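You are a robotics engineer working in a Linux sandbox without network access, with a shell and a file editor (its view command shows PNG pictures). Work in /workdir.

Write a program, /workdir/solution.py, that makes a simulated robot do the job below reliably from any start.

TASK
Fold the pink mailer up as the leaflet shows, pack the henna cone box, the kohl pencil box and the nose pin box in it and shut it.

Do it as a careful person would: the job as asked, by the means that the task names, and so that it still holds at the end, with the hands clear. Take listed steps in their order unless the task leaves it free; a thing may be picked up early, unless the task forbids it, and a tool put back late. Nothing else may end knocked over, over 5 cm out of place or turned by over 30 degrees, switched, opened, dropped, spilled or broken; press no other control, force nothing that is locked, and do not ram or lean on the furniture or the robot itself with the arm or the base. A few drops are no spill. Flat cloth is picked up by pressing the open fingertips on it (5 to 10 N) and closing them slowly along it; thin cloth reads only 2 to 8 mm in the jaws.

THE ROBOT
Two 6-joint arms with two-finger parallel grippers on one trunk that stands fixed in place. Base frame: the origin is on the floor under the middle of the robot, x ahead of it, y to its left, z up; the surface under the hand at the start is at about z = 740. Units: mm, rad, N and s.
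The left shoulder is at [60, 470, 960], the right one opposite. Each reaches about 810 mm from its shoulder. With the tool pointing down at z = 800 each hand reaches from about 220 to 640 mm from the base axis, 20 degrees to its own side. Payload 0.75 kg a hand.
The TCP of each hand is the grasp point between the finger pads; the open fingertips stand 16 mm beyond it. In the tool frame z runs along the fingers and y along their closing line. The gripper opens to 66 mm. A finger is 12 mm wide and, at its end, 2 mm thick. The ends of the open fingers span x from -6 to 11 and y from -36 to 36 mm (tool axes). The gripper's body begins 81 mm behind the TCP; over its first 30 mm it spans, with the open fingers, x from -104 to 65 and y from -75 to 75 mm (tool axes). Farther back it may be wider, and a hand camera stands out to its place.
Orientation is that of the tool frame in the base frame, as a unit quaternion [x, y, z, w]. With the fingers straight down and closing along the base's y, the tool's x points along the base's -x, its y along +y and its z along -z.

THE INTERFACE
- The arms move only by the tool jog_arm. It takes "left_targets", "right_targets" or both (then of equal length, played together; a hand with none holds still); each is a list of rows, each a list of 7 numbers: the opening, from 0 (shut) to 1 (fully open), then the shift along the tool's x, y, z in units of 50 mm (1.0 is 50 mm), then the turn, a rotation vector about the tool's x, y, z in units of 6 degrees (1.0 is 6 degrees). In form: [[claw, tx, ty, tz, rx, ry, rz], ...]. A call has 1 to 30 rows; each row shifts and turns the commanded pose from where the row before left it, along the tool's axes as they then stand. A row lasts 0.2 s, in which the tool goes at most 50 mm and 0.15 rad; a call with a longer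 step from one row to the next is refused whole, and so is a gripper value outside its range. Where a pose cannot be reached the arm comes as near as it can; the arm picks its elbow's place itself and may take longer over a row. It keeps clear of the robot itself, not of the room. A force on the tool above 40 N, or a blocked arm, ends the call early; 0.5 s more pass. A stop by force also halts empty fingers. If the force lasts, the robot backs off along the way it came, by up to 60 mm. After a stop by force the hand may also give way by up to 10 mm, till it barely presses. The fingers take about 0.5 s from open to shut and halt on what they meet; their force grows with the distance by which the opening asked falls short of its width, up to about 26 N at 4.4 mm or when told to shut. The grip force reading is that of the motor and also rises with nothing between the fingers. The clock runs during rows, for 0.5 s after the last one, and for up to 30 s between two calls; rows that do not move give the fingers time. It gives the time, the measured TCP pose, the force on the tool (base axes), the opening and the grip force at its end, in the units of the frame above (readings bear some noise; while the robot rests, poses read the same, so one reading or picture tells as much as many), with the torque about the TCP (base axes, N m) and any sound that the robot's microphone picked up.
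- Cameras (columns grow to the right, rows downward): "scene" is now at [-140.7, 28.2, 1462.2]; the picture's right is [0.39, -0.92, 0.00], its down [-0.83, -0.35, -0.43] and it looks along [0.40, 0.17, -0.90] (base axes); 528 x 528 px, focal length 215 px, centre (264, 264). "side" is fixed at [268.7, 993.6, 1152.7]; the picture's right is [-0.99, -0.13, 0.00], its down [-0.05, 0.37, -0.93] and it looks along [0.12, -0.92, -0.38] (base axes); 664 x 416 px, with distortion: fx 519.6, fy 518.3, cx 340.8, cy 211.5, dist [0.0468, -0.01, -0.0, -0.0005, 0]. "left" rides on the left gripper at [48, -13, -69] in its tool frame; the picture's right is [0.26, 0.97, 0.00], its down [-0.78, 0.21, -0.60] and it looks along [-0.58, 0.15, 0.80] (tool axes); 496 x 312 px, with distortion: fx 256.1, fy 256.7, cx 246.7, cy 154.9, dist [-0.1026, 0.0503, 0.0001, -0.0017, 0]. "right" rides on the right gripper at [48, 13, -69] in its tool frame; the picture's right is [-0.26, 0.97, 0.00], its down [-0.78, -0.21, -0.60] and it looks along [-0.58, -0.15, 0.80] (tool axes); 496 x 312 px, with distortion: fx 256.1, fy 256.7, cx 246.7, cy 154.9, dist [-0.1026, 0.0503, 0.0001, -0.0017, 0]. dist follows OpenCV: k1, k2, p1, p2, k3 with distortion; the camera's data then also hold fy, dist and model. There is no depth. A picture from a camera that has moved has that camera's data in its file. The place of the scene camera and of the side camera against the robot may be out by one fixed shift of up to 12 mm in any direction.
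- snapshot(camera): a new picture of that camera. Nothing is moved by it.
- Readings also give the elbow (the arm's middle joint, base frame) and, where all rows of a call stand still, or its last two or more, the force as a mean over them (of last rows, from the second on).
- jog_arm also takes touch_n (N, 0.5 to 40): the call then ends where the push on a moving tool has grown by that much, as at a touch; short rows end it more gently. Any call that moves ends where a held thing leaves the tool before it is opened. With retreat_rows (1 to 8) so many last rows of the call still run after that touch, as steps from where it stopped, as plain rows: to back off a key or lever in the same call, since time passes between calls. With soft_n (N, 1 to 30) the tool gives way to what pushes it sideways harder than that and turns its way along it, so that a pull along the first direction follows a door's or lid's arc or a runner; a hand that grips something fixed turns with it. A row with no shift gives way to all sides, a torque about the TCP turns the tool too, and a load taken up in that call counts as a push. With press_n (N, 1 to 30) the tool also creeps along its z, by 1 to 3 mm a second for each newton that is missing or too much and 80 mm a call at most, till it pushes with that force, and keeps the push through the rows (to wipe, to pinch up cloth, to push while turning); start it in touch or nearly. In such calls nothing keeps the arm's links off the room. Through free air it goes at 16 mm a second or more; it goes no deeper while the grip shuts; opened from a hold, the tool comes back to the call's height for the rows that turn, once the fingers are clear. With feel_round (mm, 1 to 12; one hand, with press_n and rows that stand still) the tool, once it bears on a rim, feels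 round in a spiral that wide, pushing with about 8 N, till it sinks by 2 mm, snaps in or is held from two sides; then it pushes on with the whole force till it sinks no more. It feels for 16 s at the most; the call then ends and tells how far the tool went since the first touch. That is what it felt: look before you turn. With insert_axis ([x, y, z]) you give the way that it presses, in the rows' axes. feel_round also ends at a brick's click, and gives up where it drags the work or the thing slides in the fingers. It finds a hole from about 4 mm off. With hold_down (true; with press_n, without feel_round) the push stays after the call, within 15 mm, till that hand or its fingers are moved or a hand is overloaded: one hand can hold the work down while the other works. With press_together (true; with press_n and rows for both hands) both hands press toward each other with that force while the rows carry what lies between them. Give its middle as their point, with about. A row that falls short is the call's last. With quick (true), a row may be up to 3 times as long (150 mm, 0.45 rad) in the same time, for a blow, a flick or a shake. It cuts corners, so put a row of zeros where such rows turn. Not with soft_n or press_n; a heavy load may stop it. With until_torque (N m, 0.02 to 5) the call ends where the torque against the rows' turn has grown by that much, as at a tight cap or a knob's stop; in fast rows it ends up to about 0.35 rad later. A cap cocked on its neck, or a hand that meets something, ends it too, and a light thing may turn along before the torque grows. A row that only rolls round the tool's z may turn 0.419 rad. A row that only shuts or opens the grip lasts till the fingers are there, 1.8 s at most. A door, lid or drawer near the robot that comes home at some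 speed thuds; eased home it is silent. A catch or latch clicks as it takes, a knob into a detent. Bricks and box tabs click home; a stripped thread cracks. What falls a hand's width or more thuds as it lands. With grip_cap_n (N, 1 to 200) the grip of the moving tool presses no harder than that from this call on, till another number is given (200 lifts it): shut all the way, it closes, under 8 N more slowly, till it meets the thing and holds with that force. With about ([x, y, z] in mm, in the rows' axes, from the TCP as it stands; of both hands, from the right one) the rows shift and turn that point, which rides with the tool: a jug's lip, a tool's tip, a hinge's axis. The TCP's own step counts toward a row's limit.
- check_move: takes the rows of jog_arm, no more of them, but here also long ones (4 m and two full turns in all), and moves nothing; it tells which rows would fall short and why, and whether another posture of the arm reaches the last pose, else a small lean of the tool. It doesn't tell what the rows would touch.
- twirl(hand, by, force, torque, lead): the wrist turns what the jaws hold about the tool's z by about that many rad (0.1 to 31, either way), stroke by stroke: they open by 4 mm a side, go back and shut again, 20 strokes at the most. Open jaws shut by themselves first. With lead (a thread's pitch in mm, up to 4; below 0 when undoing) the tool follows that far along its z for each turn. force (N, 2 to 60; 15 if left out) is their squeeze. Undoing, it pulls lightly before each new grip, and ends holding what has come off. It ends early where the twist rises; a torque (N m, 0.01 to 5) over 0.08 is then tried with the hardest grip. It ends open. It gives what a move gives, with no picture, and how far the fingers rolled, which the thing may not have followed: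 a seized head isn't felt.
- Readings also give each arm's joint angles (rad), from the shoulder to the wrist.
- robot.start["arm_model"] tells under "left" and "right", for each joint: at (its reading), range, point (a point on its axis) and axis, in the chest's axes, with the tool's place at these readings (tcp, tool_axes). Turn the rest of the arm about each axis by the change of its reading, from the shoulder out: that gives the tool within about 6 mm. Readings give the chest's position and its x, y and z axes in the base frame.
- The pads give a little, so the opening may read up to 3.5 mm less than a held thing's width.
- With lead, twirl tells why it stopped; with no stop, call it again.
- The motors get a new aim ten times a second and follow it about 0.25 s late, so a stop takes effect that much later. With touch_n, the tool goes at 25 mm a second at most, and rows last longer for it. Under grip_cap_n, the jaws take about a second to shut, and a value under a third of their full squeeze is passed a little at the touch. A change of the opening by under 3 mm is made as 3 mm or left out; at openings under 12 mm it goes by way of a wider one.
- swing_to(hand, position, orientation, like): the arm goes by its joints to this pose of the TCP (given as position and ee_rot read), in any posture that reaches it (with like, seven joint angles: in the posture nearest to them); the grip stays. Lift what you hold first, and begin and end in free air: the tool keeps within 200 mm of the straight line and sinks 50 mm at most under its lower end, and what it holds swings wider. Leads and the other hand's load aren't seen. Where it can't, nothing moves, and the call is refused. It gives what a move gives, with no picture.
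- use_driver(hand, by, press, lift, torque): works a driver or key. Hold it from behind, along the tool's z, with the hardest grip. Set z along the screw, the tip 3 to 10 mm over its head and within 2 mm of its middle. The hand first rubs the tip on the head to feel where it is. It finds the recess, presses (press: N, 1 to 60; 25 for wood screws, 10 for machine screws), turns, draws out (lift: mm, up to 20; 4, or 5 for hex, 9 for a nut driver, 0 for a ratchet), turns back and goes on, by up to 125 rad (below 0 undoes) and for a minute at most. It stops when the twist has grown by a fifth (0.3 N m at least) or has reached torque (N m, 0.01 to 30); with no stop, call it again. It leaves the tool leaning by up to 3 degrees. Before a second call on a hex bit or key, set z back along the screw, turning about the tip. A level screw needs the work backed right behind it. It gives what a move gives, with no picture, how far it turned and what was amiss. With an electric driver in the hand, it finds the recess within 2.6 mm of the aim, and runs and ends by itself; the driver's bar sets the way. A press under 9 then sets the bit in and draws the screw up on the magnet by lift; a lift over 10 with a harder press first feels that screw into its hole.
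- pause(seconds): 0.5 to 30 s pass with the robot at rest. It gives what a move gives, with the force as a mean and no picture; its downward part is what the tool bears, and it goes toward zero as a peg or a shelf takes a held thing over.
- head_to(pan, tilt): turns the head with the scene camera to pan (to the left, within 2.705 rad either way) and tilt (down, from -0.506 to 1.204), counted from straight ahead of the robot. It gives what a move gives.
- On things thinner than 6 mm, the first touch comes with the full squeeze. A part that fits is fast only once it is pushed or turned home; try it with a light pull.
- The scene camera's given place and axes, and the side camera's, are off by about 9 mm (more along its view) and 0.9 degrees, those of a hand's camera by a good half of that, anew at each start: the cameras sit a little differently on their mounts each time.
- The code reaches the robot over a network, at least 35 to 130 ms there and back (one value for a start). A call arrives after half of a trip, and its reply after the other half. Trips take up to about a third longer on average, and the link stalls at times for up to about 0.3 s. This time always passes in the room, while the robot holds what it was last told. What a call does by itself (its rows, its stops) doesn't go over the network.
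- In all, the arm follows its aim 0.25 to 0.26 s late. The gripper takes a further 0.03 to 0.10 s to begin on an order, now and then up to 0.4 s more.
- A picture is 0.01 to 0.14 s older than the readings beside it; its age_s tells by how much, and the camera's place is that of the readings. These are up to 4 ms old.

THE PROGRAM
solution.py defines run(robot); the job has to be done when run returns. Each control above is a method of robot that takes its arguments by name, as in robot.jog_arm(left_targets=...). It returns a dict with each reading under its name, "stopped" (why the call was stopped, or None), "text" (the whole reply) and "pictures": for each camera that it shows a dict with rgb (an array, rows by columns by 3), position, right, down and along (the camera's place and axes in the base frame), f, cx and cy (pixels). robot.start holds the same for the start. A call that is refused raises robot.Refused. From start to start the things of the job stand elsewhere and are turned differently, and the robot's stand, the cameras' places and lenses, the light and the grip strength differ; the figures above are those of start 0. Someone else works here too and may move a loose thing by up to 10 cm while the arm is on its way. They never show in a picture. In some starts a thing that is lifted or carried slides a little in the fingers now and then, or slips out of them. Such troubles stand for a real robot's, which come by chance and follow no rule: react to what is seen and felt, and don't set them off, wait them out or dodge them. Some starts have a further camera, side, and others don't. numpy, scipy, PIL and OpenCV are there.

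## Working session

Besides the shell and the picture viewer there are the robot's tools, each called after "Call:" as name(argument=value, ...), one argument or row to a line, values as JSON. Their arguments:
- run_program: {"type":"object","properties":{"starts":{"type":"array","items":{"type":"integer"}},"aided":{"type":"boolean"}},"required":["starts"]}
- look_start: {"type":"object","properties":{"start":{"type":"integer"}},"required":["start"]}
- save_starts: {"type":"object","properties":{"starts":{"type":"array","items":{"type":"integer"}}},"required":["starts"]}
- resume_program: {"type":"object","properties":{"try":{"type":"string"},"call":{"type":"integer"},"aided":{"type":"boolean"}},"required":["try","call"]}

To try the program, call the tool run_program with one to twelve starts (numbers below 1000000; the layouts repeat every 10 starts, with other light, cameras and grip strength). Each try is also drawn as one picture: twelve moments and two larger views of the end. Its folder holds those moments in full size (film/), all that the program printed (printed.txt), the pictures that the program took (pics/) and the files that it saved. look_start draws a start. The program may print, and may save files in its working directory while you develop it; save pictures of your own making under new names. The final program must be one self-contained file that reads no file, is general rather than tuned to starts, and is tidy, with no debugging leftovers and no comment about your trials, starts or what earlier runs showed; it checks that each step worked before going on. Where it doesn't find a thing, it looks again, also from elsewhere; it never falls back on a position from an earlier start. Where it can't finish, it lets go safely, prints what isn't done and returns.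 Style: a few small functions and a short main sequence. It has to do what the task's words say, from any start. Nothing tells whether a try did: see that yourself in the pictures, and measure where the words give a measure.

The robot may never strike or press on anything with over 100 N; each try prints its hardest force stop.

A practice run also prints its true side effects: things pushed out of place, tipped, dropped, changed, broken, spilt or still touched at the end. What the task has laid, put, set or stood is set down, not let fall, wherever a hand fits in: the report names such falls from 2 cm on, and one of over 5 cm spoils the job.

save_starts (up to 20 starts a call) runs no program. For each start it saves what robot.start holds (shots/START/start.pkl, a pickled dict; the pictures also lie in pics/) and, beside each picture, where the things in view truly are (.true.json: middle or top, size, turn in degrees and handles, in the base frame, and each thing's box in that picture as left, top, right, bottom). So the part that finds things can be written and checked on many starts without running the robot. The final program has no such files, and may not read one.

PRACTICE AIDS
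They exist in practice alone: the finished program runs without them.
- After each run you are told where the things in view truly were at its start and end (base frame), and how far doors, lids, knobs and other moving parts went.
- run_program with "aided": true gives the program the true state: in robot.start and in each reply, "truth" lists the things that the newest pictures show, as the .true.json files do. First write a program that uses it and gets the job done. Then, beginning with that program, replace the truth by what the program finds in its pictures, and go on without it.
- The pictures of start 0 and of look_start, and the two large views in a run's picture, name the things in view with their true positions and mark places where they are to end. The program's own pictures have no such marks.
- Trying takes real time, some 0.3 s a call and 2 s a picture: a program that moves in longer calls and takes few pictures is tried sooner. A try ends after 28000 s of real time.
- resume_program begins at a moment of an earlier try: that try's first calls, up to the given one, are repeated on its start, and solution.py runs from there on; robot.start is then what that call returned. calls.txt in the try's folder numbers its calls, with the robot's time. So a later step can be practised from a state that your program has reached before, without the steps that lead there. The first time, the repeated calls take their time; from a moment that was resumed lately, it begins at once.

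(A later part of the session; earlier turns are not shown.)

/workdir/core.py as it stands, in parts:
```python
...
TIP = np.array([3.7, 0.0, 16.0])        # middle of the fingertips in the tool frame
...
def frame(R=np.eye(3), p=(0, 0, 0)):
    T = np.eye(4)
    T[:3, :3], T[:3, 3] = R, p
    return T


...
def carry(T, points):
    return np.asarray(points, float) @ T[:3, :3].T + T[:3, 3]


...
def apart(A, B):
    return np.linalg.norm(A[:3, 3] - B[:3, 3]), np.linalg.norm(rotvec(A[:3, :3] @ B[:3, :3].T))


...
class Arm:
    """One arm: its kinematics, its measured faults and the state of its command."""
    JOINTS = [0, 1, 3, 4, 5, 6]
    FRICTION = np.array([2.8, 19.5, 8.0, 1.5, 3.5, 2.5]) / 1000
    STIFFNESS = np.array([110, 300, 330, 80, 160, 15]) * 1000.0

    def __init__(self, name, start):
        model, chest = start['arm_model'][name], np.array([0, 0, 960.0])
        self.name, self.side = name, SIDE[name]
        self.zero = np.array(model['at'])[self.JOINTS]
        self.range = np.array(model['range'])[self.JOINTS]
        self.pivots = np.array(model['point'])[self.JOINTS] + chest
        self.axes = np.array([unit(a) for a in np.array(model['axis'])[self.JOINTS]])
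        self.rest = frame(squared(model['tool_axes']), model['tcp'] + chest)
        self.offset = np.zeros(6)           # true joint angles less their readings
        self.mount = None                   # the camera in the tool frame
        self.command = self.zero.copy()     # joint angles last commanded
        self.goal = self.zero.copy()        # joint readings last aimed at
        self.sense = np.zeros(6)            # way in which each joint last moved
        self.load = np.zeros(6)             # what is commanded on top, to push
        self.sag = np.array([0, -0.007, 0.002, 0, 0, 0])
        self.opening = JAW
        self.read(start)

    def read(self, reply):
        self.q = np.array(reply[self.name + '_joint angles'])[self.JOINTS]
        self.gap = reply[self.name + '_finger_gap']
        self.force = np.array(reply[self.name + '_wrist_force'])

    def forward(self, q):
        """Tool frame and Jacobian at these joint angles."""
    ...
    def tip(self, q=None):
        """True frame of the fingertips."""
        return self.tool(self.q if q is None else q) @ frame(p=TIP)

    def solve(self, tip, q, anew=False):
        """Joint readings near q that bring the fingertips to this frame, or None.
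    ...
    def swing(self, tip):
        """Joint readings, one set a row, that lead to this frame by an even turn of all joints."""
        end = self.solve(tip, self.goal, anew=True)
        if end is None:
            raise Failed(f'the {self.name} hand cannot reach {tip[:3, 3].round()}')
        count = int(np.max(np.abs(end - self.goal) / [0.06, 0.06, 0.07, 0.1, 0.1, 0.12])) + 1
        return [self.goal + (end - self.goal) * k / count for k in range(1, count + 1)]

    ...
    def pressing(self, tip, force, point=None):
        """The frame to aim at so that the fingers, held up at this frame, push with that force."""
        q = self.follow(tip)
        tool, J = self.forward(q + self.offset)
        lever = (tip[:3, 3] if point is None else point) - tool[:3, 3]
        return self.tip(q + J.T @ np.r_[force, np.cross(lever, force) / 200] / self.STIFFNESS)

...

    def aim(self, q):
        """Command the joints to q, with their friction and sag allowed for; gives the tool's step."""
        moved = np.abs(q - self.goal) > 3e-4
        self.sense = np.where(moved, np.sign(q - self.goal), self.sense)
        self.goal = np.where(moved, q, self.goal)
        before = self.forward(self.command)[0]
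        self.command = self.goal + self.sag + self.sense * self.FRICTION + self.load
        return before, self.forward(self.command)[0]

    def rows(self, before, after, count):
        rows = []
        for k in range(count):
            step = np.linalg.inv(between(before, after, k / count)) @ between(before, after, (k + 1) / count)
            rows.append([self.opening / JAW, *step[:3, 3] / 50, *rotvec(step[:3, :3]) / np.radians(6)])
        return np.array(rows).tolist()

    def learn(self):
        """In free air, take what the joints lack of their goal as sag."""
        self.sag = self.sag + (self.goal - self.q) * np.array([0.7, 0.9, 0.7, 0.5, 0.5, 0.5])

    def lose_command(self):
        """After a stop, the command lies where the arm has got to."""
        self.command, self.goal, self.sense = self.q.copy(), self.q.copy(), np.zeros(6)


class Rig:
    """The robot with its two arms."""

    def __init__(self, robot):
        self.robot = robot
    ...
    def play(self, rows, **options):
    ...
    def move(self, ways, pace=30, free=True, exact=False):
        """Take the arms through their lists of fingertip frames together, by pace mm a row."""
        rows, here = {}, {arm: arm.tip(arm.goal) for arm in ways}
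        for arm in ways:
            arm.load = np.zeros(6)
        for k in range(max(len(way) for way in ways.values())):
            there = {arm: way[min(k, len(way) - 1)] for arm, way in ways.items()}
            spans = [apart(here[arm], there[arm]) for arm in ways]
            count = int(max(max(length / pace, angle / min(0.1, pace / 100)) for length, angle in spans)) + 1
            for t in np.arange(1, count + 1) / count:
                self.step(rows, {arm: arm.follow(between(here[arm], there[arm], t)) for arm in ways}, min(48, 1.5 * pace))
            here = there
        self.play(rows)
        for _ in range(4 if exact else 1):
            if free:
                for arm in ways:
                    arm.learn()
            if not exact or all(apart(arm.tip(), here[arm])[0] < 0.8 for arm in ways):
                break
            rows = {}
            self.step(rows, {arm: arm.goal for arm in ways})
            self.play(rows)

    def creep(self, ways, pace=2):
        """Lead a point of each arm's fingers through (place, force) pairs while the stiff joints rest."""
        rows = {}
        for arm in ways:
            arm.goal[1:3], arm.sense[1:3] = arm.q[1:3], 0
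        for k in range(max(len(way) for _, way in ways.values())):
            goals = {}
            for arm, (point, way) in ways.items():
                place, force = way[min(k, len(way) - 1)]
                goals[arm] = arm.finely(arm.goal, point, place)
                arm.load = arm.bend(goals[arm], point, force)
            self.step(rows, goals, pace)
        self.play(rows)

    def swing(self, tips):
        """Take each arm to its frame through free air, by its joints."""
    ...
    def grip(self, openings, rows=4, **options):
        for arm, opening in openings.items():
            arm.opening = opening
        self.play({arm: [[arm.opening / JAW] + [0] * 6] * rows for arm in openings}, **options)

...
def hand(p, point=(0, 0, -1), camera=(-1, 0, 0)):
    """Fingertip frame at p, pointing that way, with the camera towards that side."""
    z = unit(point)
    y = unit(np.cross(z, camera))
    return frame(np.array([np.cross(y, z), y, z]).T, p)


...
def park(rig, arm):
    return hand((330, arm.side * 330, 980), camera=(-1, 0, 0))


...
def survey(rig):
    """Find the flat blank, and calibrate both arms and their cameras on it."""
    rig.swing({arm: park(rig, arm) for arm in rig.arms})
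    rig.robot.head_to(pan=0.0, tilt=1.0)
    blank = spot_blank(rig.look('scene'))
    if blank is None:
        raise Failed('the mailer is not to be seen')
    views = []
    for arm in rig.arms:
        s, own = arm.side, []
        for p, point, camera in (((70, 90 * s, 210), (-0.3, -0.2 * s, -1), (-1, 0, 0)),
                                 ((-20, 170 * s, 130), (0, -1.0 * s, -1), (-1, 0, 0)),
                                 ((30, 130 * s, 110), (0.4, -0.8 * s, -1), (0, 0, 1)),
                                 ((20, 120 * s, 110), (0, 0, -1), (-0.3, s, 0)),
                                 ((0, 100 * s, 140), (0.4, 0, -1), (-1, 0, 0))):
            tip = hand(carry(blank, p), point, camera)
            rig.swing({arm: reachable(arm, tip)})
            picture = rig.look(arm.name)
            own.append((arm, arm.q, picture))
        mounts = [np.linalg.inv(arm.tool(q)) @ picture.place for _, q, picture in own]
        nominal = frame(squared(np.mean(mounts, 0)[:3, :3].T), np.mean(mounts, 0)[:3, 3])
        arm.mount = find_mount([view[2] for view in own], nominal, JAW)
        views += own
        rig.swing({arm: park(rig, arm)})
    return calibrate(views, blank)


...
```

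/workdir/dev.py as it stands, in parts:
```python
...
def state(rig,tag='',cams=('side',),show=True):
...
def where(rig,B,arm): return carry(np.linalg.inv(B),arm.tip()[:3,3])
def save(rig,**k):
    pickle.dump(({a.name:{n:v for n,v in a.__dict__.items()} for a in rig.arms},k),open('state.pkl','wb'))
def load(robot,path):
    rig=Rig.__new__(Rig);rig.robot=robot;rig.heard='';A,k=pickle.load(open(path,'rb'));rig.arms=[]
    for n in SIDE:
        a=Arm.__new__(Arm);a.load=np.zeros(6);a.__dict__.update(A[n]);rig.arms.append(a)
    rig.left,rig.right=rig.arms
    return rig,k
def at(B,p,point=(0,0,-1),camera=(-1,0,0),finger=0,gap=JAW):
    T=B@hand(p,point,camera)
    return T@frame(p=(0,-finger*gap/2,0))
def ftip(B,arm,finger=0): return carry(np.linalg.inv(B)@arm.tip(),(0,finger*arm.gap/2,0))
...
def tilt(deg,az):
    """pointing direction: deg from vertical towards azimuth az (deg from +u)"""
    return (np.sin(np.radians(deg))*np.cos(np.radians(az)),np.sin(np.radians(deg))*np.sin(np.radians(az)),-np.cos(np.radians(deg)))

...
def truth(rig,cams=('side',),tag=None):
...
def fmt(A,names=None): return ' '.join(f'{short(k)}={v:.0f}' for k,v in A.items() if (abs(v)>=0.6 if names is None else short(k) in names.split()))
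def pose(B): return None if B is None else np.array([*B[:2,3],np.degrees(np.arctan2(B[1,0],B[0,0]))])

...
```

Call:
resume_program(
  try="006_start16",
  call=27,
  aided=true,
)

```text
start 16: the program crashed; ended at 152 s after 84 calls; force stops 1, the hardest at 40 N; side effects: eid box is still touched; eid box left dust is still touched; picture: runs/016_start16/film.png
truly, at the start (base frame, mm): pink mailer middle [330.0, 42.0, 741.0], turned -94.0 degrees; henna cone box middle [614.0, 385.0, 749.0], turned -178.0 degrees; pink mailer inside top [334.0, 42.0, 743.0], turned -94.0 degrees; kohl pencil box middle [559.0, -178.0, 748.0], turned -93.0 degrees; nose pin box middle [668.0, -114.0, 749.0], turned 90.0 degrees; pink mailer left outer wall middle [339.0, 172.0, 741.0], turned to -0.0 degrees (shut 90.0, open 0.0); pink mailer left wall top middle [341.0, 207.0, 741.0], turned to 0.0 degrees (shut 90.0, open 0.0); pink mailer left front ear middle [252.0, 168.0, 741.0], turned to -0.0 degrees (shut 90.0, open 0.0); pink mailer left inner wall middle [343.0, 241.0, 741.0], turned to 0.0 degrees (shut 90.0, open 0.0); pink mailer left back ear middle [424.0, 157.0, 741.0], turned to 0.0 degrees (shut 90.0, open 0.0); pink mailer front wall middle [243.0, 48.0, 741.0], turned to -0.0 degrees (shut 90.0, open 0.0); pink mailer right outer wall middle [322.0, -87.0, 741.0], turned to -0.0 degrees (shut 90.0, open 0.0); pink mailer right front ear middle [236.0, -72.0, 741.0], turned to -0.0 degrees (shut 90.0, open 0.0); pink mailer right wall top middle [320.0, -122.0, 741.0], turned to 0.0 degrees (shut 90.0, open 0.0); pink mailer right inner wall middle [317.0, -156.0, 741.0], turned to 0.0 degrees (shut 90.0, open 0.0); pink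 mailer back wall middle [418.0, 37.0, 741.0], turned to -0.0 degrees (shut 90.0, open 0.0)
truly, at the end (base frame, mm): pink mailer middle [332.0, 36.0, 742.0], turned -98.0 degrees; henna cone box middle [614.0, 385.0, 749.0], turned -178.0 degrees; pink mailer inside top [336.0, 36.0, 743.0], turned -98.0 degrees; kohl pencil box middle [559.0, -178.0, 748.0], turned -93.0 degrees; nose pin box middle [668.0, -114.0, 749.0], turned 90.0 degrees; pink mailer left lid wing middle [520.0, 121.0, 742.0], turned to -0.0 degrees (shut 90.0, open 0.0); pink mailer left back ear middle [434.0, 143.0, 742.0], turned to 0.7 degrees (shut 90.0, open 0.0); pink mailer back wall middle [419.0, 24.0, 742.0], turned to 0.0 degrees (shut 90.0, open 0.0); pink mailer front wall middle [245.0, 48.0, 742.0], turned to 0.0 degrees (shut 90.0, open 0.0); pink mailer right outer wall middle [314.0, -93.0, 742.0], turned to 0.1 degrees (shut 90.0, open 0.0); pink mailer lid middle [505.0, 12.0, 742.0], turned to -0.0 degrees (shut 90.0, open 0.0); pink mailer right back ear middle [401.0, -94.0, 742.0], turned to 0.0 degrees (shut 90.0, open 0.0); pink mailer right front ear middle [230.0, -71.0, 742.0], turned to 0.0 degrees (shut 90.0, open 0.0); pink mailer right wall top middle [309.0, -127.0, 742.0], turned to -0.0 degrees (shut 90.0, open 0.0); pink mailer left outer wall middle [350.0, 165.0, 742.0], turned to 0.1 degrees (shut 90.0, open 0.0); pink mailer tuck flap middle [587.0, 1.0, 742.0], turned to 0.0 degrees (shut 90.0, open 0.0)
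truly, parts that move: pink mailer left outer wall turns from 90 (shut) to 0 (open) degrees: -0 at the start, -0 to 0.1 on the way, 0.1 at the end; pink mailer left wall top turns from 90 (shut) to 0 (open) degrees: 0 at the start, -1 to 14 on the way, -1 at the end; pink mailer left front ear turns from 90 (shut) to 0 (open) degrees: -0 at the start, -0 to 5.8 on the way, 0 at the end; pink mailer left inner wall turns from 90 (shut) to 0 (open) degrees: 0 at the start, 0 to 44.7 on the way, 17.4 at the end; pink mailer left back ear turns from 90 (shut) to 0 (open) degrees: 0 at the start, 0 to 0.7 on the way, 0.7 at the end; pink mailer front wall turns from 90 (shut) to 0 (open) degrees: -0 at the start, -0 to -0 on the way, 0 at the end; pink mailer right outer wall turns from 90 (shut) to 0 (open) degrees: -0 at the start, -0 to 0.1 on the way, 0.1 at the end; pink mailer right front ear turns from 90 (shut) to 0 (open) degrees: -0 at the start, -0 to -0 on the way, 0 at the end
2   2.9] [ 4.   9.6 -2.2]
   0 [ -3.5 226.1   2.7] [ 1.2 10.9 -3.3]
   6 [ -4.1 225.6   9. ] [ 1.3  9.8 -2.9] Li=3 Lt=3 Lo=-0
   30 [ -4.4 217.8  35.1] [ 2.8  8.6 -0.3] Li=15 Lt=14 Lo=-0
   57 [ -4.  197.8  56. ] [1.5 4.9 1.9] Li=45 Lt=12 Lo=-0
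rel Li=17 Lt=-1 Lo=0 [329.5  40.8  -3.7]
[329.5  40.8  -3.7]
down [-83.4 153.4   1.4] [-7.8 15.9 26.4]
tilt 45 [-85.1 146.9   2.2] [-1.1 11.9  2.2]
   0 [-86.  146.5   1.2] [-3.2 11.3  2.1]
   6 [-86.1 145.5   6.5] [-0.4  7.4 -0.5] Lfe=6 front=0
   30 [-86.7 135.6  29.1] [-0.7  0.4  0.3] Lfe=-0 front=0
   57 [-86.9 122.2  44.2] [-0.8  1.3  0.7] Lfe=0 front=0
rel Lfe=0 front=0 [329.2  40.2  -3.5]
[329.2  40.2  -3.5]
down [ 79.3 152.7   2.1] [ 2.1 -0.3  0.7]
tilt 45 [ 76.4 144.7   2.4] [ 5.3 10.6 -3. ]
   0 [ 71.5 131.6   9. ] [ 1.9 -0.3 -3.7]
   6 [ 74.3 130.5  15.7] [ 3.2 -2.8 -3.7] Lbe=1 back=0
   30 [ 72.2 126.9  34.4] [ 1.4 -2.  -1.7] Lbe=1 back=0
   57 [ 73.2 115.8  47. ] [ 2.3 -0.7 -2.3] Lbe=1 back=0
rel back=0 Lbe=1 [329.5  39.   -3.9]
[329.5  39.   -3.9]
down [187.5 147.7   2.1] [-3.9  4.8 14.1]
tilt 45 [180.4 126.    2.4] [-2.3  8.1  0.9]
Traceback (most recent call last):
  File "solution.py", line 32, in run
    lift(L,187,86.9,53.8,45,'back lid Lw')
    ~~~~^^^^^^^^^^^^^^^^^^^^^^^^^^^^^^^^^^
  File "solution.py", line 18, in lift
    e0=now()[1];w0=now()[2];go([(e0,w0,-push-2,-down),(e0,w0,-push,0)]);print('   0',now(),H.force)
                            ~~^^^^^^^^^^^^^^^^^^^^^^^^^^^^^^^^^^^^^^^^^
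  File "solution.py", line 10, in go
    def go(way,pace=2): rig.creep({H:(pt,[(carry(B,(u,s*v,w)),B[:3,:3]@(0,s*fv,fw)) for v,w,fv,fw in way])},pace)
                        ~~~~~~~~~^^^^^^^^^^^^^^^^^^^^^^^^^^^^^^^^^^^^^^^^^^^^^^^^^^^^^^^^^^^^^^^^^^^^^^^^^^^^^^^^
  File "/workdir/core.py", line 268, in creep
    self.play(rows)
    ~~~~~~~~~^^^^^^
  File "/workdir/dev.py", line 65, in _logged
    _play(self,rows,**o)
    ~~~~~^^^^^^^^^^^^^^^
  File "/workdir/core.py", line 224, in play
    raise Failed(f"a move was cut short: {reply['stopped'] or [l for l in reply['text'].splitlines() if 'reach' in l]}")
core.Failed: a move was cut short: stopped in row 5 (right hand): the force on the tool passed its limit at 40 N (the readings are from after the stop); the commanded pose is now the measured one
```

```bash
cd /workdir && cat > solution.py <<'E'
import sys; sys.path.insert(0,'/workdir')
from dev import *
def run(robot):
    rig,k=load(robot,'/workdir/runs/006_start16/state.pkl');L,R=rig.arms;B=k['B']
    def lift(H,u,hinge,r,t,names,cap=6,pace=2):
        s=H.side
        Bt,A=truth(rig,('side','left','scene'));B=Bt@frame(p=(-3.6,-1,0));print(pose(Bt),'cap',cap,'pace',pace)
        sc=lambda v,w:at(B,(u,s*v,w),tilt(t,-90*s),finger=s)
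        now=lambda:ftip(B,H,s)*(1,s,1)
        e=hinge+r
        rig.grip({H:66},grip_cap_n=200)
        rig.move({H:[sc(e+4,70),sc(e+4,7)]},exact=True);f0=H.force[2]
        for w in (2,0,-1.5,-3,-4.5):
            rig.move({H:[sc(e+4,w)]},pace=2,free=False)
            if H.force[2]>f0+3 and H.force[2]>3:break
        print('down',w,now(),H.force)
        rig.grip({H:0},rows=5,grip_cap_n=cap);print('shut',now(),H.force,H.gap)
        for w in (3,10,25,40,48):
            rig.move({H:[sc(e+4-max(0,w-25)*0.4,w)]},pace=pace,free=False)
            print('  ',w,now(),H.force,H.gap,fmt(truth(rig,('side','scene'))[1],names))
        rig.grip({H:66},grip_cap_n=200);rig.move({H:[sc(e+4,70)]});Bt,A=truth(rig,('side','scene'));print('rel',fmt(A,names),pose(Bt))
    def pin(H):
        s=H.side;rig.grip({H:20},grip_cap_n=200)
        pin=lambda w:at(B,(0,40*s,w),(0.2,-0.7*s,-1),(-1,-0.3*s,0))
        rig.swing({H:pin(60)})
        rig.move({H:[pin(16)]},exact=True);rig.move({H:[pin(9),H.pressing(pin(9),(0,0,-15))]},pace=3,free=False);print('pin',ftip(B,H),H.force)
    pin(R);rig.swing({L:at(B,(0,240,70),tilt(5,-90),finger=1)})
    lift(L,0,168,62.2,5,'Lo Lt Li')
    lift(L,-82,94.9,52.8,5,'front Lfe',4)
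    lift(L,82,94.9,52.8,5,'back Lbe',8,4)
    lift(L,187,86.9,53.8,5,'back lid Lw',4,4)
    save(rig,B=B)
E
```

```text
(no output)
```

Call:
resume_program(
  try="006_start16",
  call=27,
  aided=true,
)

```text
start 16: the program crashed; ended at 161 s after 113 calls; force stops 0; side effects: eid box is still touched; picture: runs/017_start16/film.png
truly, at the start (base frame, mm): pink mailer middle [330.0, 42.0, 741.0], turned -94.0 degrees; henna cone box middle [614.0, 385.0, 749.0], turned -178.0 degrees; pink mailer inside top [334.0, 42.0, 743.0], turned -94.0 degrees; kohl pencil box middle [559.0, -178.0, 748.0], turned -93.0 degrees; nose pin box middle [668.0, -114.0, 749.0], turned 90.0 degrees; pink mailer left outer wall middle [339.0, 172.0, 741.0], turned to -0.0 degrees (shut 90.0, open 0.0); pink mailer left wall top middle [341.0, 207.0, 741.0], turned to 0.0 degrees (shut 90.0, open 0.0); pink mailer left front ear middle [252.0, 168.0, 741.0], turned to -0.0 degrees (shut 90.0, open 0.0); pink mailer left inner wall middle [343.0, 241.0, 741.0], turned to 0.0 degrees (shut 90.0, open 0.0); pink mailer left back ear middle [424.0, 157.0, 741.0], turned to 0.0 degrees (shut 90.0, open 0.0); pink mailer front wall middle [243.0, 48.0, 741.0], turned to -0.0 degrees (shut 90.0, open 0.0); pink mailer right outer wall middle [322.0, -87.0, 741.0], turned to -0.0 degrees (shut 90.0, open 0.0); pink mailer right front ear middle [236.0, -72.0, 741.0], turned to -0.0 degrees (shut 90.0, open 0.0); pink mailer right wall top middle [320.0, -122.0, 741.0], turned to 0.0 degrees (shut 90.0, open 0.0); pink mailer right inner wall middle [317.0, -156.0, 741.0], turned to 0.0 degrees (shut 90.0, open 0.0); pink mailer back wall middle [418.0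, 37.0, 741.0], turned to -0.0 degrees (shut 90.0, open 0.0)
truly, at the end (base frame, mm): pink mailer middle [338.0, 36.0, 741.0], turned -102.0 degrees; henna cone box middle [614.0, 385.0, 749.0], turned -178.0 degrees; pink mailer inside top [342.0, 35.0, 743.0], turned -102.0 degrees; kohl pencil box middle [559.0, -178.0, 748.0], turned -93.0 degrees; nose pin box middle [668.0, -114.0, 749.0], turned 90.0 degrees; pink mailer right outer wall middle [312.0, -91.0, 742.0], turned to 0.0 degrees (shut 90.0, open 0.0); pink mailer left back ear middle [448.0, 136.0, 742.0], turned to 0.5 degrees (shut 90.0, open 0.0); pink mailer front wall middle [253.0, 54.0, 742.0], turned to 0.0 degrees (shut 90.0, open 0.0); pink mailer back wall middle [425.0, 18.0, 742.0], turned to 0.0 degrees (shut 90.0, open 0.0); pink mailer right front ear middle [229.0, -64.0, 742.0], turned to 0.0 degrees (shut 90.0, open 0.0); pink mailer right back ear middle [399.0, -99.0, 742.0], turned to 0.0 degrees (shut 90.0, open 0.0); pink mailer left outer wall middle [365.0, 163.0, 742.0], turned to 0.0 degrees (shut 90.0, open 0.0); pink mailer right wall top middle [305.0, -126.0, 742.0], turned to -0.0 degrees (shut 90.0, open 0.0); pink mailer left wall top middle [372.0, 197.0, 742.0], turned to 0.1 degrees (shut 90.0, open 0.0); pink mailer left inner wall middle [379.0, 231.0, 742.0], turned to -0.0 degrees (shut 90.0, open 0.0); pink mailer right inner wall middle [298.0, -159.0, 742.0], turned to -0.0 degrees (shut 90.0, open 0.0)
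truly, parts that move: pink mailer left outer wall turns from 90 (shut) to 0 (open) degrees: -0 at the start, -0 to 0.1 on the way, 0 at the end; pink mailer left wall top turns from 90 (shut) to 0 (open) degrees: 0 at the start, 0 to 0.1 on the way, 0.1 at the end; pink mailer left front ear turns from 90 (shut) to 0 (open) degrees: -0 at the start, -0 to 0.8 on the way, 0.8 at the end; pink mailer left inner wall turns from 90 (shut) to 0 (open) degrees: 0 at the start, 0 to 0 on the way, -0 at the end; pink mailer left back ear turns from 90 (shut) to 0 (open) degrees: 0 at the start, 0 to 0.6 on the way, 0.5 at the end; pink mailer front wall turns from 90 (shut) to 0 (open) degrees: -0 at the start, -0 to -0 on the way, 0 at the end; pink mailer right outer wall turns from 90 (shut) to 0 (open) degrees: -0 at the start, -0 to -0 on the way, 0 at the end; pink mailer right front ear turns from 90 (shut) to 0 (open) degrees: -0 at the start, -0 to -0 on the way, 0 at the end
pin [ -0.8 -44.4  10.4] [ 0.9  2.5 13.8]
[329.5  41.2  -3.7] cap 6 pace 2
down -1.5 [  1.4 233.3   3.4] [-0.2 -0.1  3.2]
shut [  2.7 201.    6.1] [ 0.1 -0.3  1.4] 0.3
   3 [  3.2 200.8  12.8] [ 2.9 -1.1 -3.9] 0.3 Li=-0 Lt=-0 Lo=0
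   10 [  2.6 200.4  20.2] [ 2.2 -1.  -3.7] 0.3 Li=-0 Lt=-0 Lo=0
   25 [  6.1 198.9  36.3] [ 1.1 -0.2 -2.5] 0.3 Li=-0 Lt=-0 Lo=0
   40 [  6.3 193.7  50.4] [ 0.1  0.4 -3.2] 0.3 Li=-0 Lt=-0 Lo=0
   48 [  5.9 190.8  59.5] [ 0.8  0.2 -3.2] 0.3 Li=-0 Lt=-0 Lo=0
rel Li=-0 Lt=-0 Lo=0 [329.5  41.2  -3.7]
[329.5  41.2  -3.7] cap 4 pace 2
down -4.5 [-81.8 151.5  -0.2] [-1.1  0.8  3. ]
shut [-81.3 151.   -0.2] [-1.8  6.2 15.4] 62.9
   3 [-81.4 139.7   8.5] [ 1.3 -1.1 -2.5] 40.1 Lfe=1 front=0
   10 [-82.2 129.9  16. ] [ 0.  -1.7 -2.9] 19.0 Lfe=1 front=0
   25 [-79.3 115.6  34.2] [ 0.5 -1.1 -3.6] 0.0 Lfe=1 front=0
   40 [-78.9 110.7  49.3] [ 0.   0.1 -2.7] 0.0 Lfe=1 front=0
   48 [-79.2 106.8  56.3] [-0.2  0.5 -2.7] 0.0 Lfe=1 front=0
rel Lfe=1 front=0 [329.5  40.8  -3.7]
[329.5  40.8  -3.7] cap 8 pace 4
down -4.5 [ 82.6 151.    1.5] [-1.1  0.9  1.1]
shut [ 87.5 134.7   3.1] [-0.3  5.9  1.3] 16.7
   3 [ 83.  117.9  13.8] [ 0.1  0.5 -3.1] 0.0 Lbe=0 back=0
   10 [ 83.  117.7  20.4] [ 1.7 -0.6 -3. ] 0.0 Lbe=0 back=0
   25 [ 86.4 115.1  40. ] [ 0.2  0.7 -3.7] 0.0 Lbe=0 back=0
   40 [ 83.5 107.6  54.1] [-0.1  1.1 -3.3] 0.0 Lbe=0 back=0
   48 [ 83.6 105.   61.8] [ 0.2  0.  -3. ] 0.0 Lbe=0 back=0
rel Lbe=0 back=0 [338.5  35.7 -12. ]
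[338.5  35.7 -12. ] cap 4 pace 4
Traceback (most recent call last):
  File "solution.py", line 31, in run
    lift(L,187,86.9,53.8,5,'back lid Lw',4,4)
    ~~~~^^^^^^^^^^^^^^^^^^^^^^^^^^^^^^^^^^^^^
  File "solution.py", line 12, in lift
    rig.move({H:[sc(e+4,70),sc(e+4,7)]},exact=True);f0=H.force[2]
    ~~~~~~~~^^^^^^^^^^^^^^^^^^^^^^^^^^^^^^^^^^^^^^^
  File "/workdir/core.py", line 243, in move
    self.step(rows, {arm: arm.follow(between(here[arm], there[arm], t)) for arm in ways}, min(48, 1.5 * pace))
                          ~~~~~~~~~~^^^^^^^^^^^^^^^^^^^^^^^^^^^^^^^^^^^
  File "/workdir/core.py", line 153, in follow
    raise Failed(f'the {self.name} hand cannot reach {tip[:3, 3].round()}')
core.Failed: the left hand cannot reach [541. 106. 771.]
```

```bash
cd /workdir
cat > solution.py <<'E'
import sys; sys.path.insert(0,'/workdir')
from dev import *
def run(robot):
    rig=Rig(robot);L,R=rig.arms;D=[]
    for p,pt in (((350,240,860),(0,0,-1)),((260,180,860),tilt(45,-90)),((500,140,860),tilt(45,-70)),((350,60,900),tilt(40,-90))):
        q0={}
        for a in rig.arms:
            T=hand(np.array(p)*(1,a.side,1)+(0,a.side*50,0),np.array(pt)*(1,a.side,1))@frame(p=-TIP)
            r=robot.swing_to(hand=a.name,position=T[:3,3].tolist(),orientation=Rotation.from_matrix(T[:3,:3]).as_quat().tolist());a.read(r)
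            q0[a]=a.solve(T@frame(p=TIP),a.q);a.command=q0[a].copy()
            D.append((a.name,'swing',a.command.copy(),a.q.copy(),a.force))
        def go(d,n,tag):
            rows={}
            for a in rig.arms:
                b=a.forward(a.command)[0];a.command=a.command+np.array([a.side,1,-1,a.side,1,a.side])*d;rows[a]=a.rows(b,a.forward(a.command)[0],n)
            rig.play(rows)
            for a in rig.arms:D.append((a.name,tag,a.command.copy(),a.q.copy(),a.force))
        go(-.07,3,'upfast');go(.07,3,'dnfast');go(-.07,20,'upslow');go(.07,20,'dnslow')
        for i in range(6):go(.004,2,'dnstep')
        go(-.045,10,'upmid')
        for i in range(6):go(-.004,2,'upstep')
    pickle.dump(D,open('D.pkl','wb'))
E
```

```text
(no output)
```

Call:
run_program(
  starts=[16],
  aided=true,
)

```text
start 16: the program ran to its end; ended at 118 s after 76 calls; force stops 0; side effects: none; picture: runs/018_start16/film.png
truly, at the start (base frame, mm): pink mailer middle [330.0, 42.0, 741.0], turned -94.0 degrees; henna cone box middle [614.0, 385.0, 749.0], turned -178.0 degrees; pink mailer inside top [334.0, 42.0, 743.0], turned -94.0 degrees; kohl pencil box middle [559.0, -178.0, 748.0], turned -93.0 degrees; nose pin box middle [668.0, -114.0, 749.0], turned 90.0 degrees; pink mailer left outer wall middle [339.0, 172.0, 741.0], turned to -0.0 degrees (shut 90.0, open 0.0); pink mailer left wall top middle [341.0, 207.0, 741.0], turned to 0.0 degrees (shut 90.0, open 0.0); pink mailer left front ear middle [252.0, 168.0, 741.0], turned to -0.0 degrees (shut 90.0, open 0.0); pink mailer left inner wall middle [343.0, 241.0, 741.0], turned to 0.0 degrees (shut 90.0, open 0.0); pink mailer left back ear middle [424.0, 157.0, 741.0], turned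 to 0.0 degrees (shut 90.0, open 0.0); pink mailer front wall middle [243.0, 48.0, 741.0], turned to -0.0 degrees (shut 90.0, open 0.0); pink mailer right outer wall middle [322.0, -87.0, 741.0], turned to -0.0 degrees (shut 90.0, open 0.0); pink mailer right front ear middle [236.0, -72.0, 741.0], turned to -0.0 degrees (shut 90.0, open 0.0); pink mailer right wall top middle [320.0, -122.0, 741.0], turned to 0.0 degrees (shut 90.0, open 0.0); pink mailer right inner wall middle [317.0, -156.0, 741.0], turned to 0.0 degrees (shut 90.0, open 0.0); pink mailer back wall middle [418.0, 37.0, 741.0], turned to -0.0 degrees (shut 90.0, open 0.0)
truly, at the end (base frame, mm): pink mailer middle [330.0, 42.0, 741.0], turned -94.0 degrees; henna cone box middle [614.0, 385.0, 749.0], turned -178.0 degrees; pink mailer inside top [334.0, 42.0, 743.0], turned -94.0 degrees; kohl pencil box middle [559.0, -178.0, 748.0], turned -93.0 degrees; nose pin box middle [668.0, -114.0, 749.0], turned 90.0 degrees; pink mailer right wall top middle [320.0, -122.0, 741.0], turned to 0.0 degrees (shut 90.0, open 0.0); pink mailer right outer wall middle [322.0, -87.0, 741.0], turned to -0.0 degrees (shut 90.0, open 0.0); pink mailer left outer wall middle [339.0, 172.0, 741.0], turned to -0.0 degrees (shut 90.0, open 0.0); pink mailer right inner wall middle [317.0, -156.0, 741.0], turned to 0.0 degrees (shut 90.0, open 0.0); pink mailer left back ear middle [424.0, 157.0, 741.0], turned to 0.0 degrees (shut 90.0, open 0.0); pink mailer left wall top middle [341.0, 207.0, 741.0], turned to 0.0 degrees (shut 90.0, open 0.0); pink mailer right back ear middle [409.0, -83.0, 741.0], turned to 0.0 degrees (shut 90.0, open 0.0); pink mailer left inner wall middle [343.0, 241.0, 741.0], turned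 to 0.0 degrees (shut 90.0, open 0.0); pink mailer right front ear middle [236.0, -72.0, 741.0], turned to -0.0 degrees (shut 90.0, open 0.0); pink mailer left front ear middle [252.0, 168.0, 741.0], turned to -0.0 degrees (shut 90.0, open 0.0); pink mailer back wall middle [418.0, 37.0, 741.0], turned to -0.0 degrees (shut 90.0, open 0.0)
truly, parts that move: pink mailer left outer wall turns from 90 (shut) to 0 (open) degrees: -0 at the start, -0 to -0 on the way, -0 at the end; pink mailer left wall top turns from 90 (shut) to 0 (open) degrees: 0 at the start, 0 to 0 on the way, 0 at the end; pink mailer left front ear turns from 90 (shut) to 0 (open) degrees: -0 at the start, -0 to -0 on the way, -0 at the end; pink mailer left inner wall turns from 90 (shut) to 0 (open) degrees: 0 at the start, 0 to 0 on the way, 0 at the end; pink mailer left back ear turns from 90 (shut) to 0 (open) degrees: 0 at the start, 0 to 0 on the way, 0 at the end; pink mailer front wall turns from 90 (shut) to 0 (open) degrees: -0 at the start, -0 to -0 on the way, -0 at the end; pink mailer right outer wall turns from 90 (shut) to 0 (open) degrees: -0 at the start, -0 to -0 on the way, -0 at the end; pink mailer right front ear turns from 90 (shut) to 0 (open) degrees: -0 at the start, -0 to -0 on the way, -0 at the end
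```

```bash
cd /workdir && cat > t5.py <<'E'
import pickle,glob,numpy as np,itertools
np.set_printoptions(precision=0,suppress=True,linewidth=200)
D=pickle.load(open(sorted(glob.glob('runs/*/D.pkl'))[-1],'rb'))
for n in ('left','right'):
  print(n)
  for tag,g in itertools.groupby([d for d in D if d[0]==n],lambda d:d[1]):
    g=list(g);E=np.array([(d[2]-d[3])*1000 for d in g])
    print(tag,E.mean(0),'' if len(g)==1 else E[:,1:3].T.round().astype(int).tolist(),g[0][3].round(1).tolist() if tag=='swing' else '')
E
python3 t5.py
```

```text
left
swing [ -3. -16.   5.   2.  -7.  -5.]  [0.6, 0.2, 2.0, -0.0, 1.0, 0.6]
upfast [  2. -32.   2.  -5.  -5.   3.]  
dnfast [  4.   2. -15.   7.   2.   3.]  
upslow [ -0. -33.  -0.  -4.  -2.  -4.]  
dnslow [  2.  -2. -12.   5.   4.   2.]  
dnstep [  2.   0. -12.   3.   4.   1.] [[-1, 1, 0, -2, 2, 1], [-11, -11, -10, -12, -15, -15]] 
upmid [ -0. -35.   4.  -9.  -5.   2.]  
upstep [ -2. -37.   6.  -5.  -8.  -0.] [[-36, -38, -37, -37, -36, -38], [4, 7, 4, 8, 6, 10]] 
swing [ -3. -28.   5.  10.  -3.  -5.]  [0.4, 0.0, 2.6, 1.3, 0.7, -0.7]
upfast [  0. -28.   2.  -7.  -9.   5.]  
dnfast [ 9.  4. -9. 12. -2.  2.]  
upslow [  2. -23.  -0.   1.  -5.   7.]  
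dnslow [  0.   2. -11.   3.   7.  -3.]  
dnstep [  2.   3. -13.   2.   6.   2.] [[1, 1, 3, 6, 6, 5], [-11, -12, -14, -11, -13, -14]] 
upmid [  0. -23.   1.   1.  -3.  -1.]  
upstep [  1. -25.   0.   3.  -2.  -1.] [[-25, -25, -22, -26, -27, -24], [4, 2, -1, -2, 0, 1]] 
swing [ -3.  -2. -16.  -3.  -4.   5.]  [0.3, 0.4, 1.8, 1.1, 0.7, -0.4]
upfast [ -5. -39.  -2.  -3.  -3.  -2.]  
dnfast [  4.  -2. -16.  -3.   6.   9.]  
upslow [  0. -44.   5.   0. -10.   0.]  
dnslow [  1.  -1. -18.   2.   8.   7.]  
dnstep [  3.  -2. -12.   7.   2.  -0.] [[0, -1, -4, 0, -1, -1], [-16, -15, -7, -11, -13, -14]] 
upmid [  2. -44.   3.  -1. -10.   0.]  
upstep [ -1. -42.   2.   3.  -4.  -3.] [[-41, -42, -39, -43, -43, -42], [0, 3, -2, 2, 1, 3]] 
swing [  5. -37.   1.  -2.   8.   4.]  [0.6, 0.3, 2.0, 0.9, 0.7, -0.0]
upfast [ -5. -39.   4.   1.  -4. -10.]  
dnfast [ -0.   1. -17.   3.  10.   1.]  
upslow [ -0. -41.   2.   1.  -4.  -1.]  
dnslow [ 4. -2. -8. 12. -2. -6.]  
dnstep [  1.  -0. -13.   6.   4.  -2.] [[-2, 0, -1, 0, 4, -1], [-12, -16, -11, -14, -14, -10]] 
upmid [ -3. -39.   6.   7.  -6.  -6.]  
upstep [ -3. -40.   5.   3.  -6.  -8.] [[-38, -38, -41, -39, -40, -40], [3, 5, 9, 4, 3, 5]] 
right
swing [ -3. -33.  -0.  -2.   0.  -1.]  [0.6, 0.2, 2.1, 0.0, 1.0, 0.6]
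upfast [  7. -33.   7.   2. -12.   8.]  
dnfast [ -2.   2. -12.  -7.   0.   4.]  
upslow [  4. -30.  -1.  -2.  -2.   5.]  
dnslow [ -3.  -2. -12.   0.   7.  -4.]  
dnstep [ -0.  -2. -12.  -6.   2.   2.] [[-3, -3, -2, 0, -3, -1], [-9, -11, -14, -14, -9, -12]] 
upmid [  7. -35.   6.   0.  -8.   6.]  
upstep [  4. -35.   3.   6.  -6.   3.] [[-37, -36, -33, -34, -36, -35], [4, 7, 2, 2, 5, 2]] 
swing [ -3. -24.   4.   9.   0.  -7.]  [0.4, 0.0, 2.6, 1.3, 0.7, -0.7]
upfast [  4. -23.   2.   9.  -3.   2.]  
dnfast [ -5.   5. -14.   3.   5. -10.]  
upslow [  4. -24.   4.   7.  -3.  -1.]  
dnslow [ -3.   2. -15.  -7.   4.   4.]  
dnstep [ -3.   2. -12.   3.   5.  -8.] [[2, 5, 3, -1, 1, 5], [-16, -13, -10, -10, -13, -15]] 
upmid [  9. -26.  -3.  -4.  -9.  14.]  
upstep [  4. -27.   2.   4.  -4.   3.] [[-25, -29, -28, -26, -27, -24], [1, 5, -2, 1, 1, 5]] 
swing [ -5.  -1. -16.   1.  -4.  -2.]  [0.3, 0.4, 1.8, 1.1, 0.7, -0.4]
upfast [  3. -41.   2.   8.  -8.  -3.]  
dnfast [ -3.  -1. -16.  -1.   4.  -7.]  
upslow [  4. -41.   0.   2.  -6.   7.]  
dnslow [ -5.  -2. -14.   2.   4. -10.]  
dnstep [ -4.  -3. -14.   3.   7.  -6.] [[-2, -1, -3, -2, -3, -3], [-15, -17, -12, -16, -13, -15]] 
upmid [  2. -44.   3.  11.  -8.   2.]  
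upstep [  2. -43.   3.   5.  -3.  -3.] [[-43, -44, -44, -43, -43, -42], [4, 1, 3, 5, 1, 1]] 
swing [  4. -39.   4.  -0.   6.   4.]  [0.6, 0.3, 2.0, 0.9, 0.7, -0.0]
upfast [  6. -36.   1.   2.  -6.   6.]  
dnfast [ -3.   1. -17.   2.   8.  -8.]  
upslow [  4. -34.  -1.   4.  -3.  -1.]  
dnslow [ -2.  -2. -17.  -5.   5.   4.]  
dnstep [ -3.  -1. -15.  -2.   4.  -2.] [[-2, -5, -1, 1, 2, 1], [-17, -11, -13, -15, -16, -18]] 
upmid [  4. -32.  -5.   3.  -4.   5.]  
upstep [  3. -35.  -1.   2.  -3.   2.] [[-33, -35, -37, -38, -33, -33], [-2, 0, 2, 3, -4, -2]] 
```

```bash
cd /workdir
python3 - <<'E'
s=open('core.py').read()
s=s.replace("""    FRICTION = np.array([2.8, 19.5, 8.0, 1.5, 3.5, 2.5]) / 1000
""","""    LAG = np.array([[-2.5, -5.5, -13, -3, -5.5, -2], [2.5, 0, 2.5, 3, 4.5, 2]]) / 1000
""")
s=s.replace("""        self.sag = np.array([0, -0.007, 0.002, 0, 0, 0])
""","""        self.lag = self.LAG.copy()          # how far each joint trails, going back and going on
        self.run = np.zeros(6)              # how far each joint has gone since it last turned back
""")
a=s.index("    def aim(self, q):");b=s.index("    def rows(self, before")
s=s[:a]+'''    def aim(self, q):
        """Command the joints to q, with their friction and sag allowed for; gives the tool's step."""
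        step = np.where(np.abs(q - self.goal) > 3e-4, q - self.goal, 0)
        self.run = np.where(step * self.sense < 0, 0, self.run) + np.abs(step)
        self.sense = np.where(step, np.sign(step), self.sense)
        self.goal = self.goal + step
        wrist = carry(self.forward(self.goal)[0], (0, 0, -200)) - self.pivots[1]
        back, on = self.lag - np.outer([1, 0], [0, 8.8e-5 * np.hypot(*wrist[:2]), 0, 0, 0, 0])
        before = self.forward(self.command)[0]
        self.command = self.goal + (on + back) / 2 + self.sense * (on - back) / 2 + self.load
        return before, self.forward(self.command)[0]

'''+s[b:]
a=s.index("    def learn(self):");b=s.index("    def lose_command")
s=s[:a]+'''    def learn(self):
        """After a move through free air, take what the joints lack of their goal as lag."""
        for lag, sense in zip(self.lag, (-1, 1)):
            lag += 0.25 * np.clip(self.goal - self.q, -0.006, 0.006) * (self.sense == sense) * (self.run > 0.02)
        self.run[:] = 0

    def trim(self):
        """Set the command to make up for what the joints lack of their goal."""
        miss = self.goal - self.q
        self.load = self.load + np.where(miss * self.sense > 0, miss, 0)
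        self.sense = np.where(np.abs(miss) > 0.002, np.sign(miss), self.sense)

'''+s[b:]
a=s.index("        for _ in range(4 if exact else 1):");b=s.index("    def creep(")
s=s[:a]+'''        for arm in ways if free else ():
            arm.learn()
        for _ in range(2 if exact else 0):
            off, rows = [arm for arm in ways if apart(arm.tip(), here[arm])[0] > 1.2], {}
            for arm in off:
                arm.trim()
                self.step(rows, {arm: arm.goal})
            if off:
                self.play(rows)

    def jump(self, arm, tip):
        """Swing the arm to this frame; its command is then known exactly."""
        q = arm.solve(tip, arm.goal, anew=True)
        tool = arm.forward(q)[0]
        arm.read(self.robot.swing_to(hand=arm.name, position=tool[:3, 3].tolist(), like=np.insert(q, 2, 0).tolist(),
                                     orientation=Rotation.from_matrix(tool[:3, :3]).as_quat().tolist()))
        arm.lose_command()
        arm.command = q

'''+s[b:]
s=s.replace("    rig.swing({arm: park(rig, arm) for arm in rig.arms})\n    rig.robot.head_to","    for arm in rig.arms:\n        rig.jump(arm, park(rig, arm))\n    rig.robot.head_to")
open('core.py','w').write(s)
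s=open('dev.py').read()
s=s.replace("a.load=np.zeros(6);","a.load=np.zeros(6);a.lag=Arm.LAG.copy();a.run=np.zeros(6);")
open('dev.py','w').write(s)
E
cat > solution.py <<'E'
import sys; sys.path.insert(0,'/workdir')
from dev import *
def run(robot):
    rig,k=load(robot,'/workdir/runs/006_start16/state.pkl');L,R=rig.arms;B=k['B']
    for a in rig.arms: rig.jump(a,park(rig,a))
    def lift(H,u,hinge,r,t,name,cap=0,push=0,pace=2):
        s=H.side
        Bt,A=truth(rig,('side','scene'));B=Bt@frame(p=(-3.6,-1,0));print(name,pose(Bt),'tilt',t,'cap',cap,'push',push,'pace',pace)
        sc=lambda v,w:at(B,(u,s*v,w),tilt(t,-90*s),finger=s)
        now=lambda:(ftip(B,H,s)*(1,s,1)-(u,e,0)).round(1).tolist()
        e=hinge+r
        rig.move({H:[sc(e+3,25),sc(e+3,7)]})
        w=1
        for i in range(5):
            rig.move({H:[sc(e+3,w)]},pace=2,free=False);w-=1.2
            if H.force[2]>4.5:break
        w+=1.2;print(' down',round(w,1),now(),H.force,end='')
        if cap: rig.grip({H:0},rows=5,grip_cap_n=cap)
        else: rig.move({H:[sc(e-push,w+1)]},pace=2,free=False)
        print(' on',now(),H.force,H.gap)
        for w in (2,5,11):
            rig.move({H:[sc(e+3 if cap else e-push,w)]},pace=pace,free=False)
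            print('  ',now(),H.force[1:],truth(rig)[1].get(name),end='')
        print()
        if cap: rig.grip({H:66},grip_cap_n=200)
        rig.move({H:[sc(e+3,12),sc(e+3,25)]},pace=10,free=False)
    def pin(H):
        s=H.side
        pin=lambda w:at(B,(0,40*s,w),(0,-0.7*s,-1),(0,-s,0))
        rig.swing({H:pin(60)})
        rig.move({H:[pin(12)]},exact=True);rig.move({H:[pin(6),H.pressing(pin(6),(0,0,-20))]},pace=3,free=False);print('pin',ftip(B,H,1),ftip(B,H,-1),H.force)
    pin(R);rig.swing({L:at(B,(0,240,70),tilt(5,-90),finger=1)})
    for u,h,r,n in ((0,168,62.2,('inner',1)),(82,94.9,52.8,('back ear',1))):
        for t,cap,push,pace in ((6,5,0,1.5),(6,0,7,1.5),(25,0,7,1.5),(45,0,7,1.5),(60,0,7,1.5)):
            lift(L,u,h,r,t,n,cap,push,pace)
    save(rig,B=B)
E
```

```text
(no output)
```

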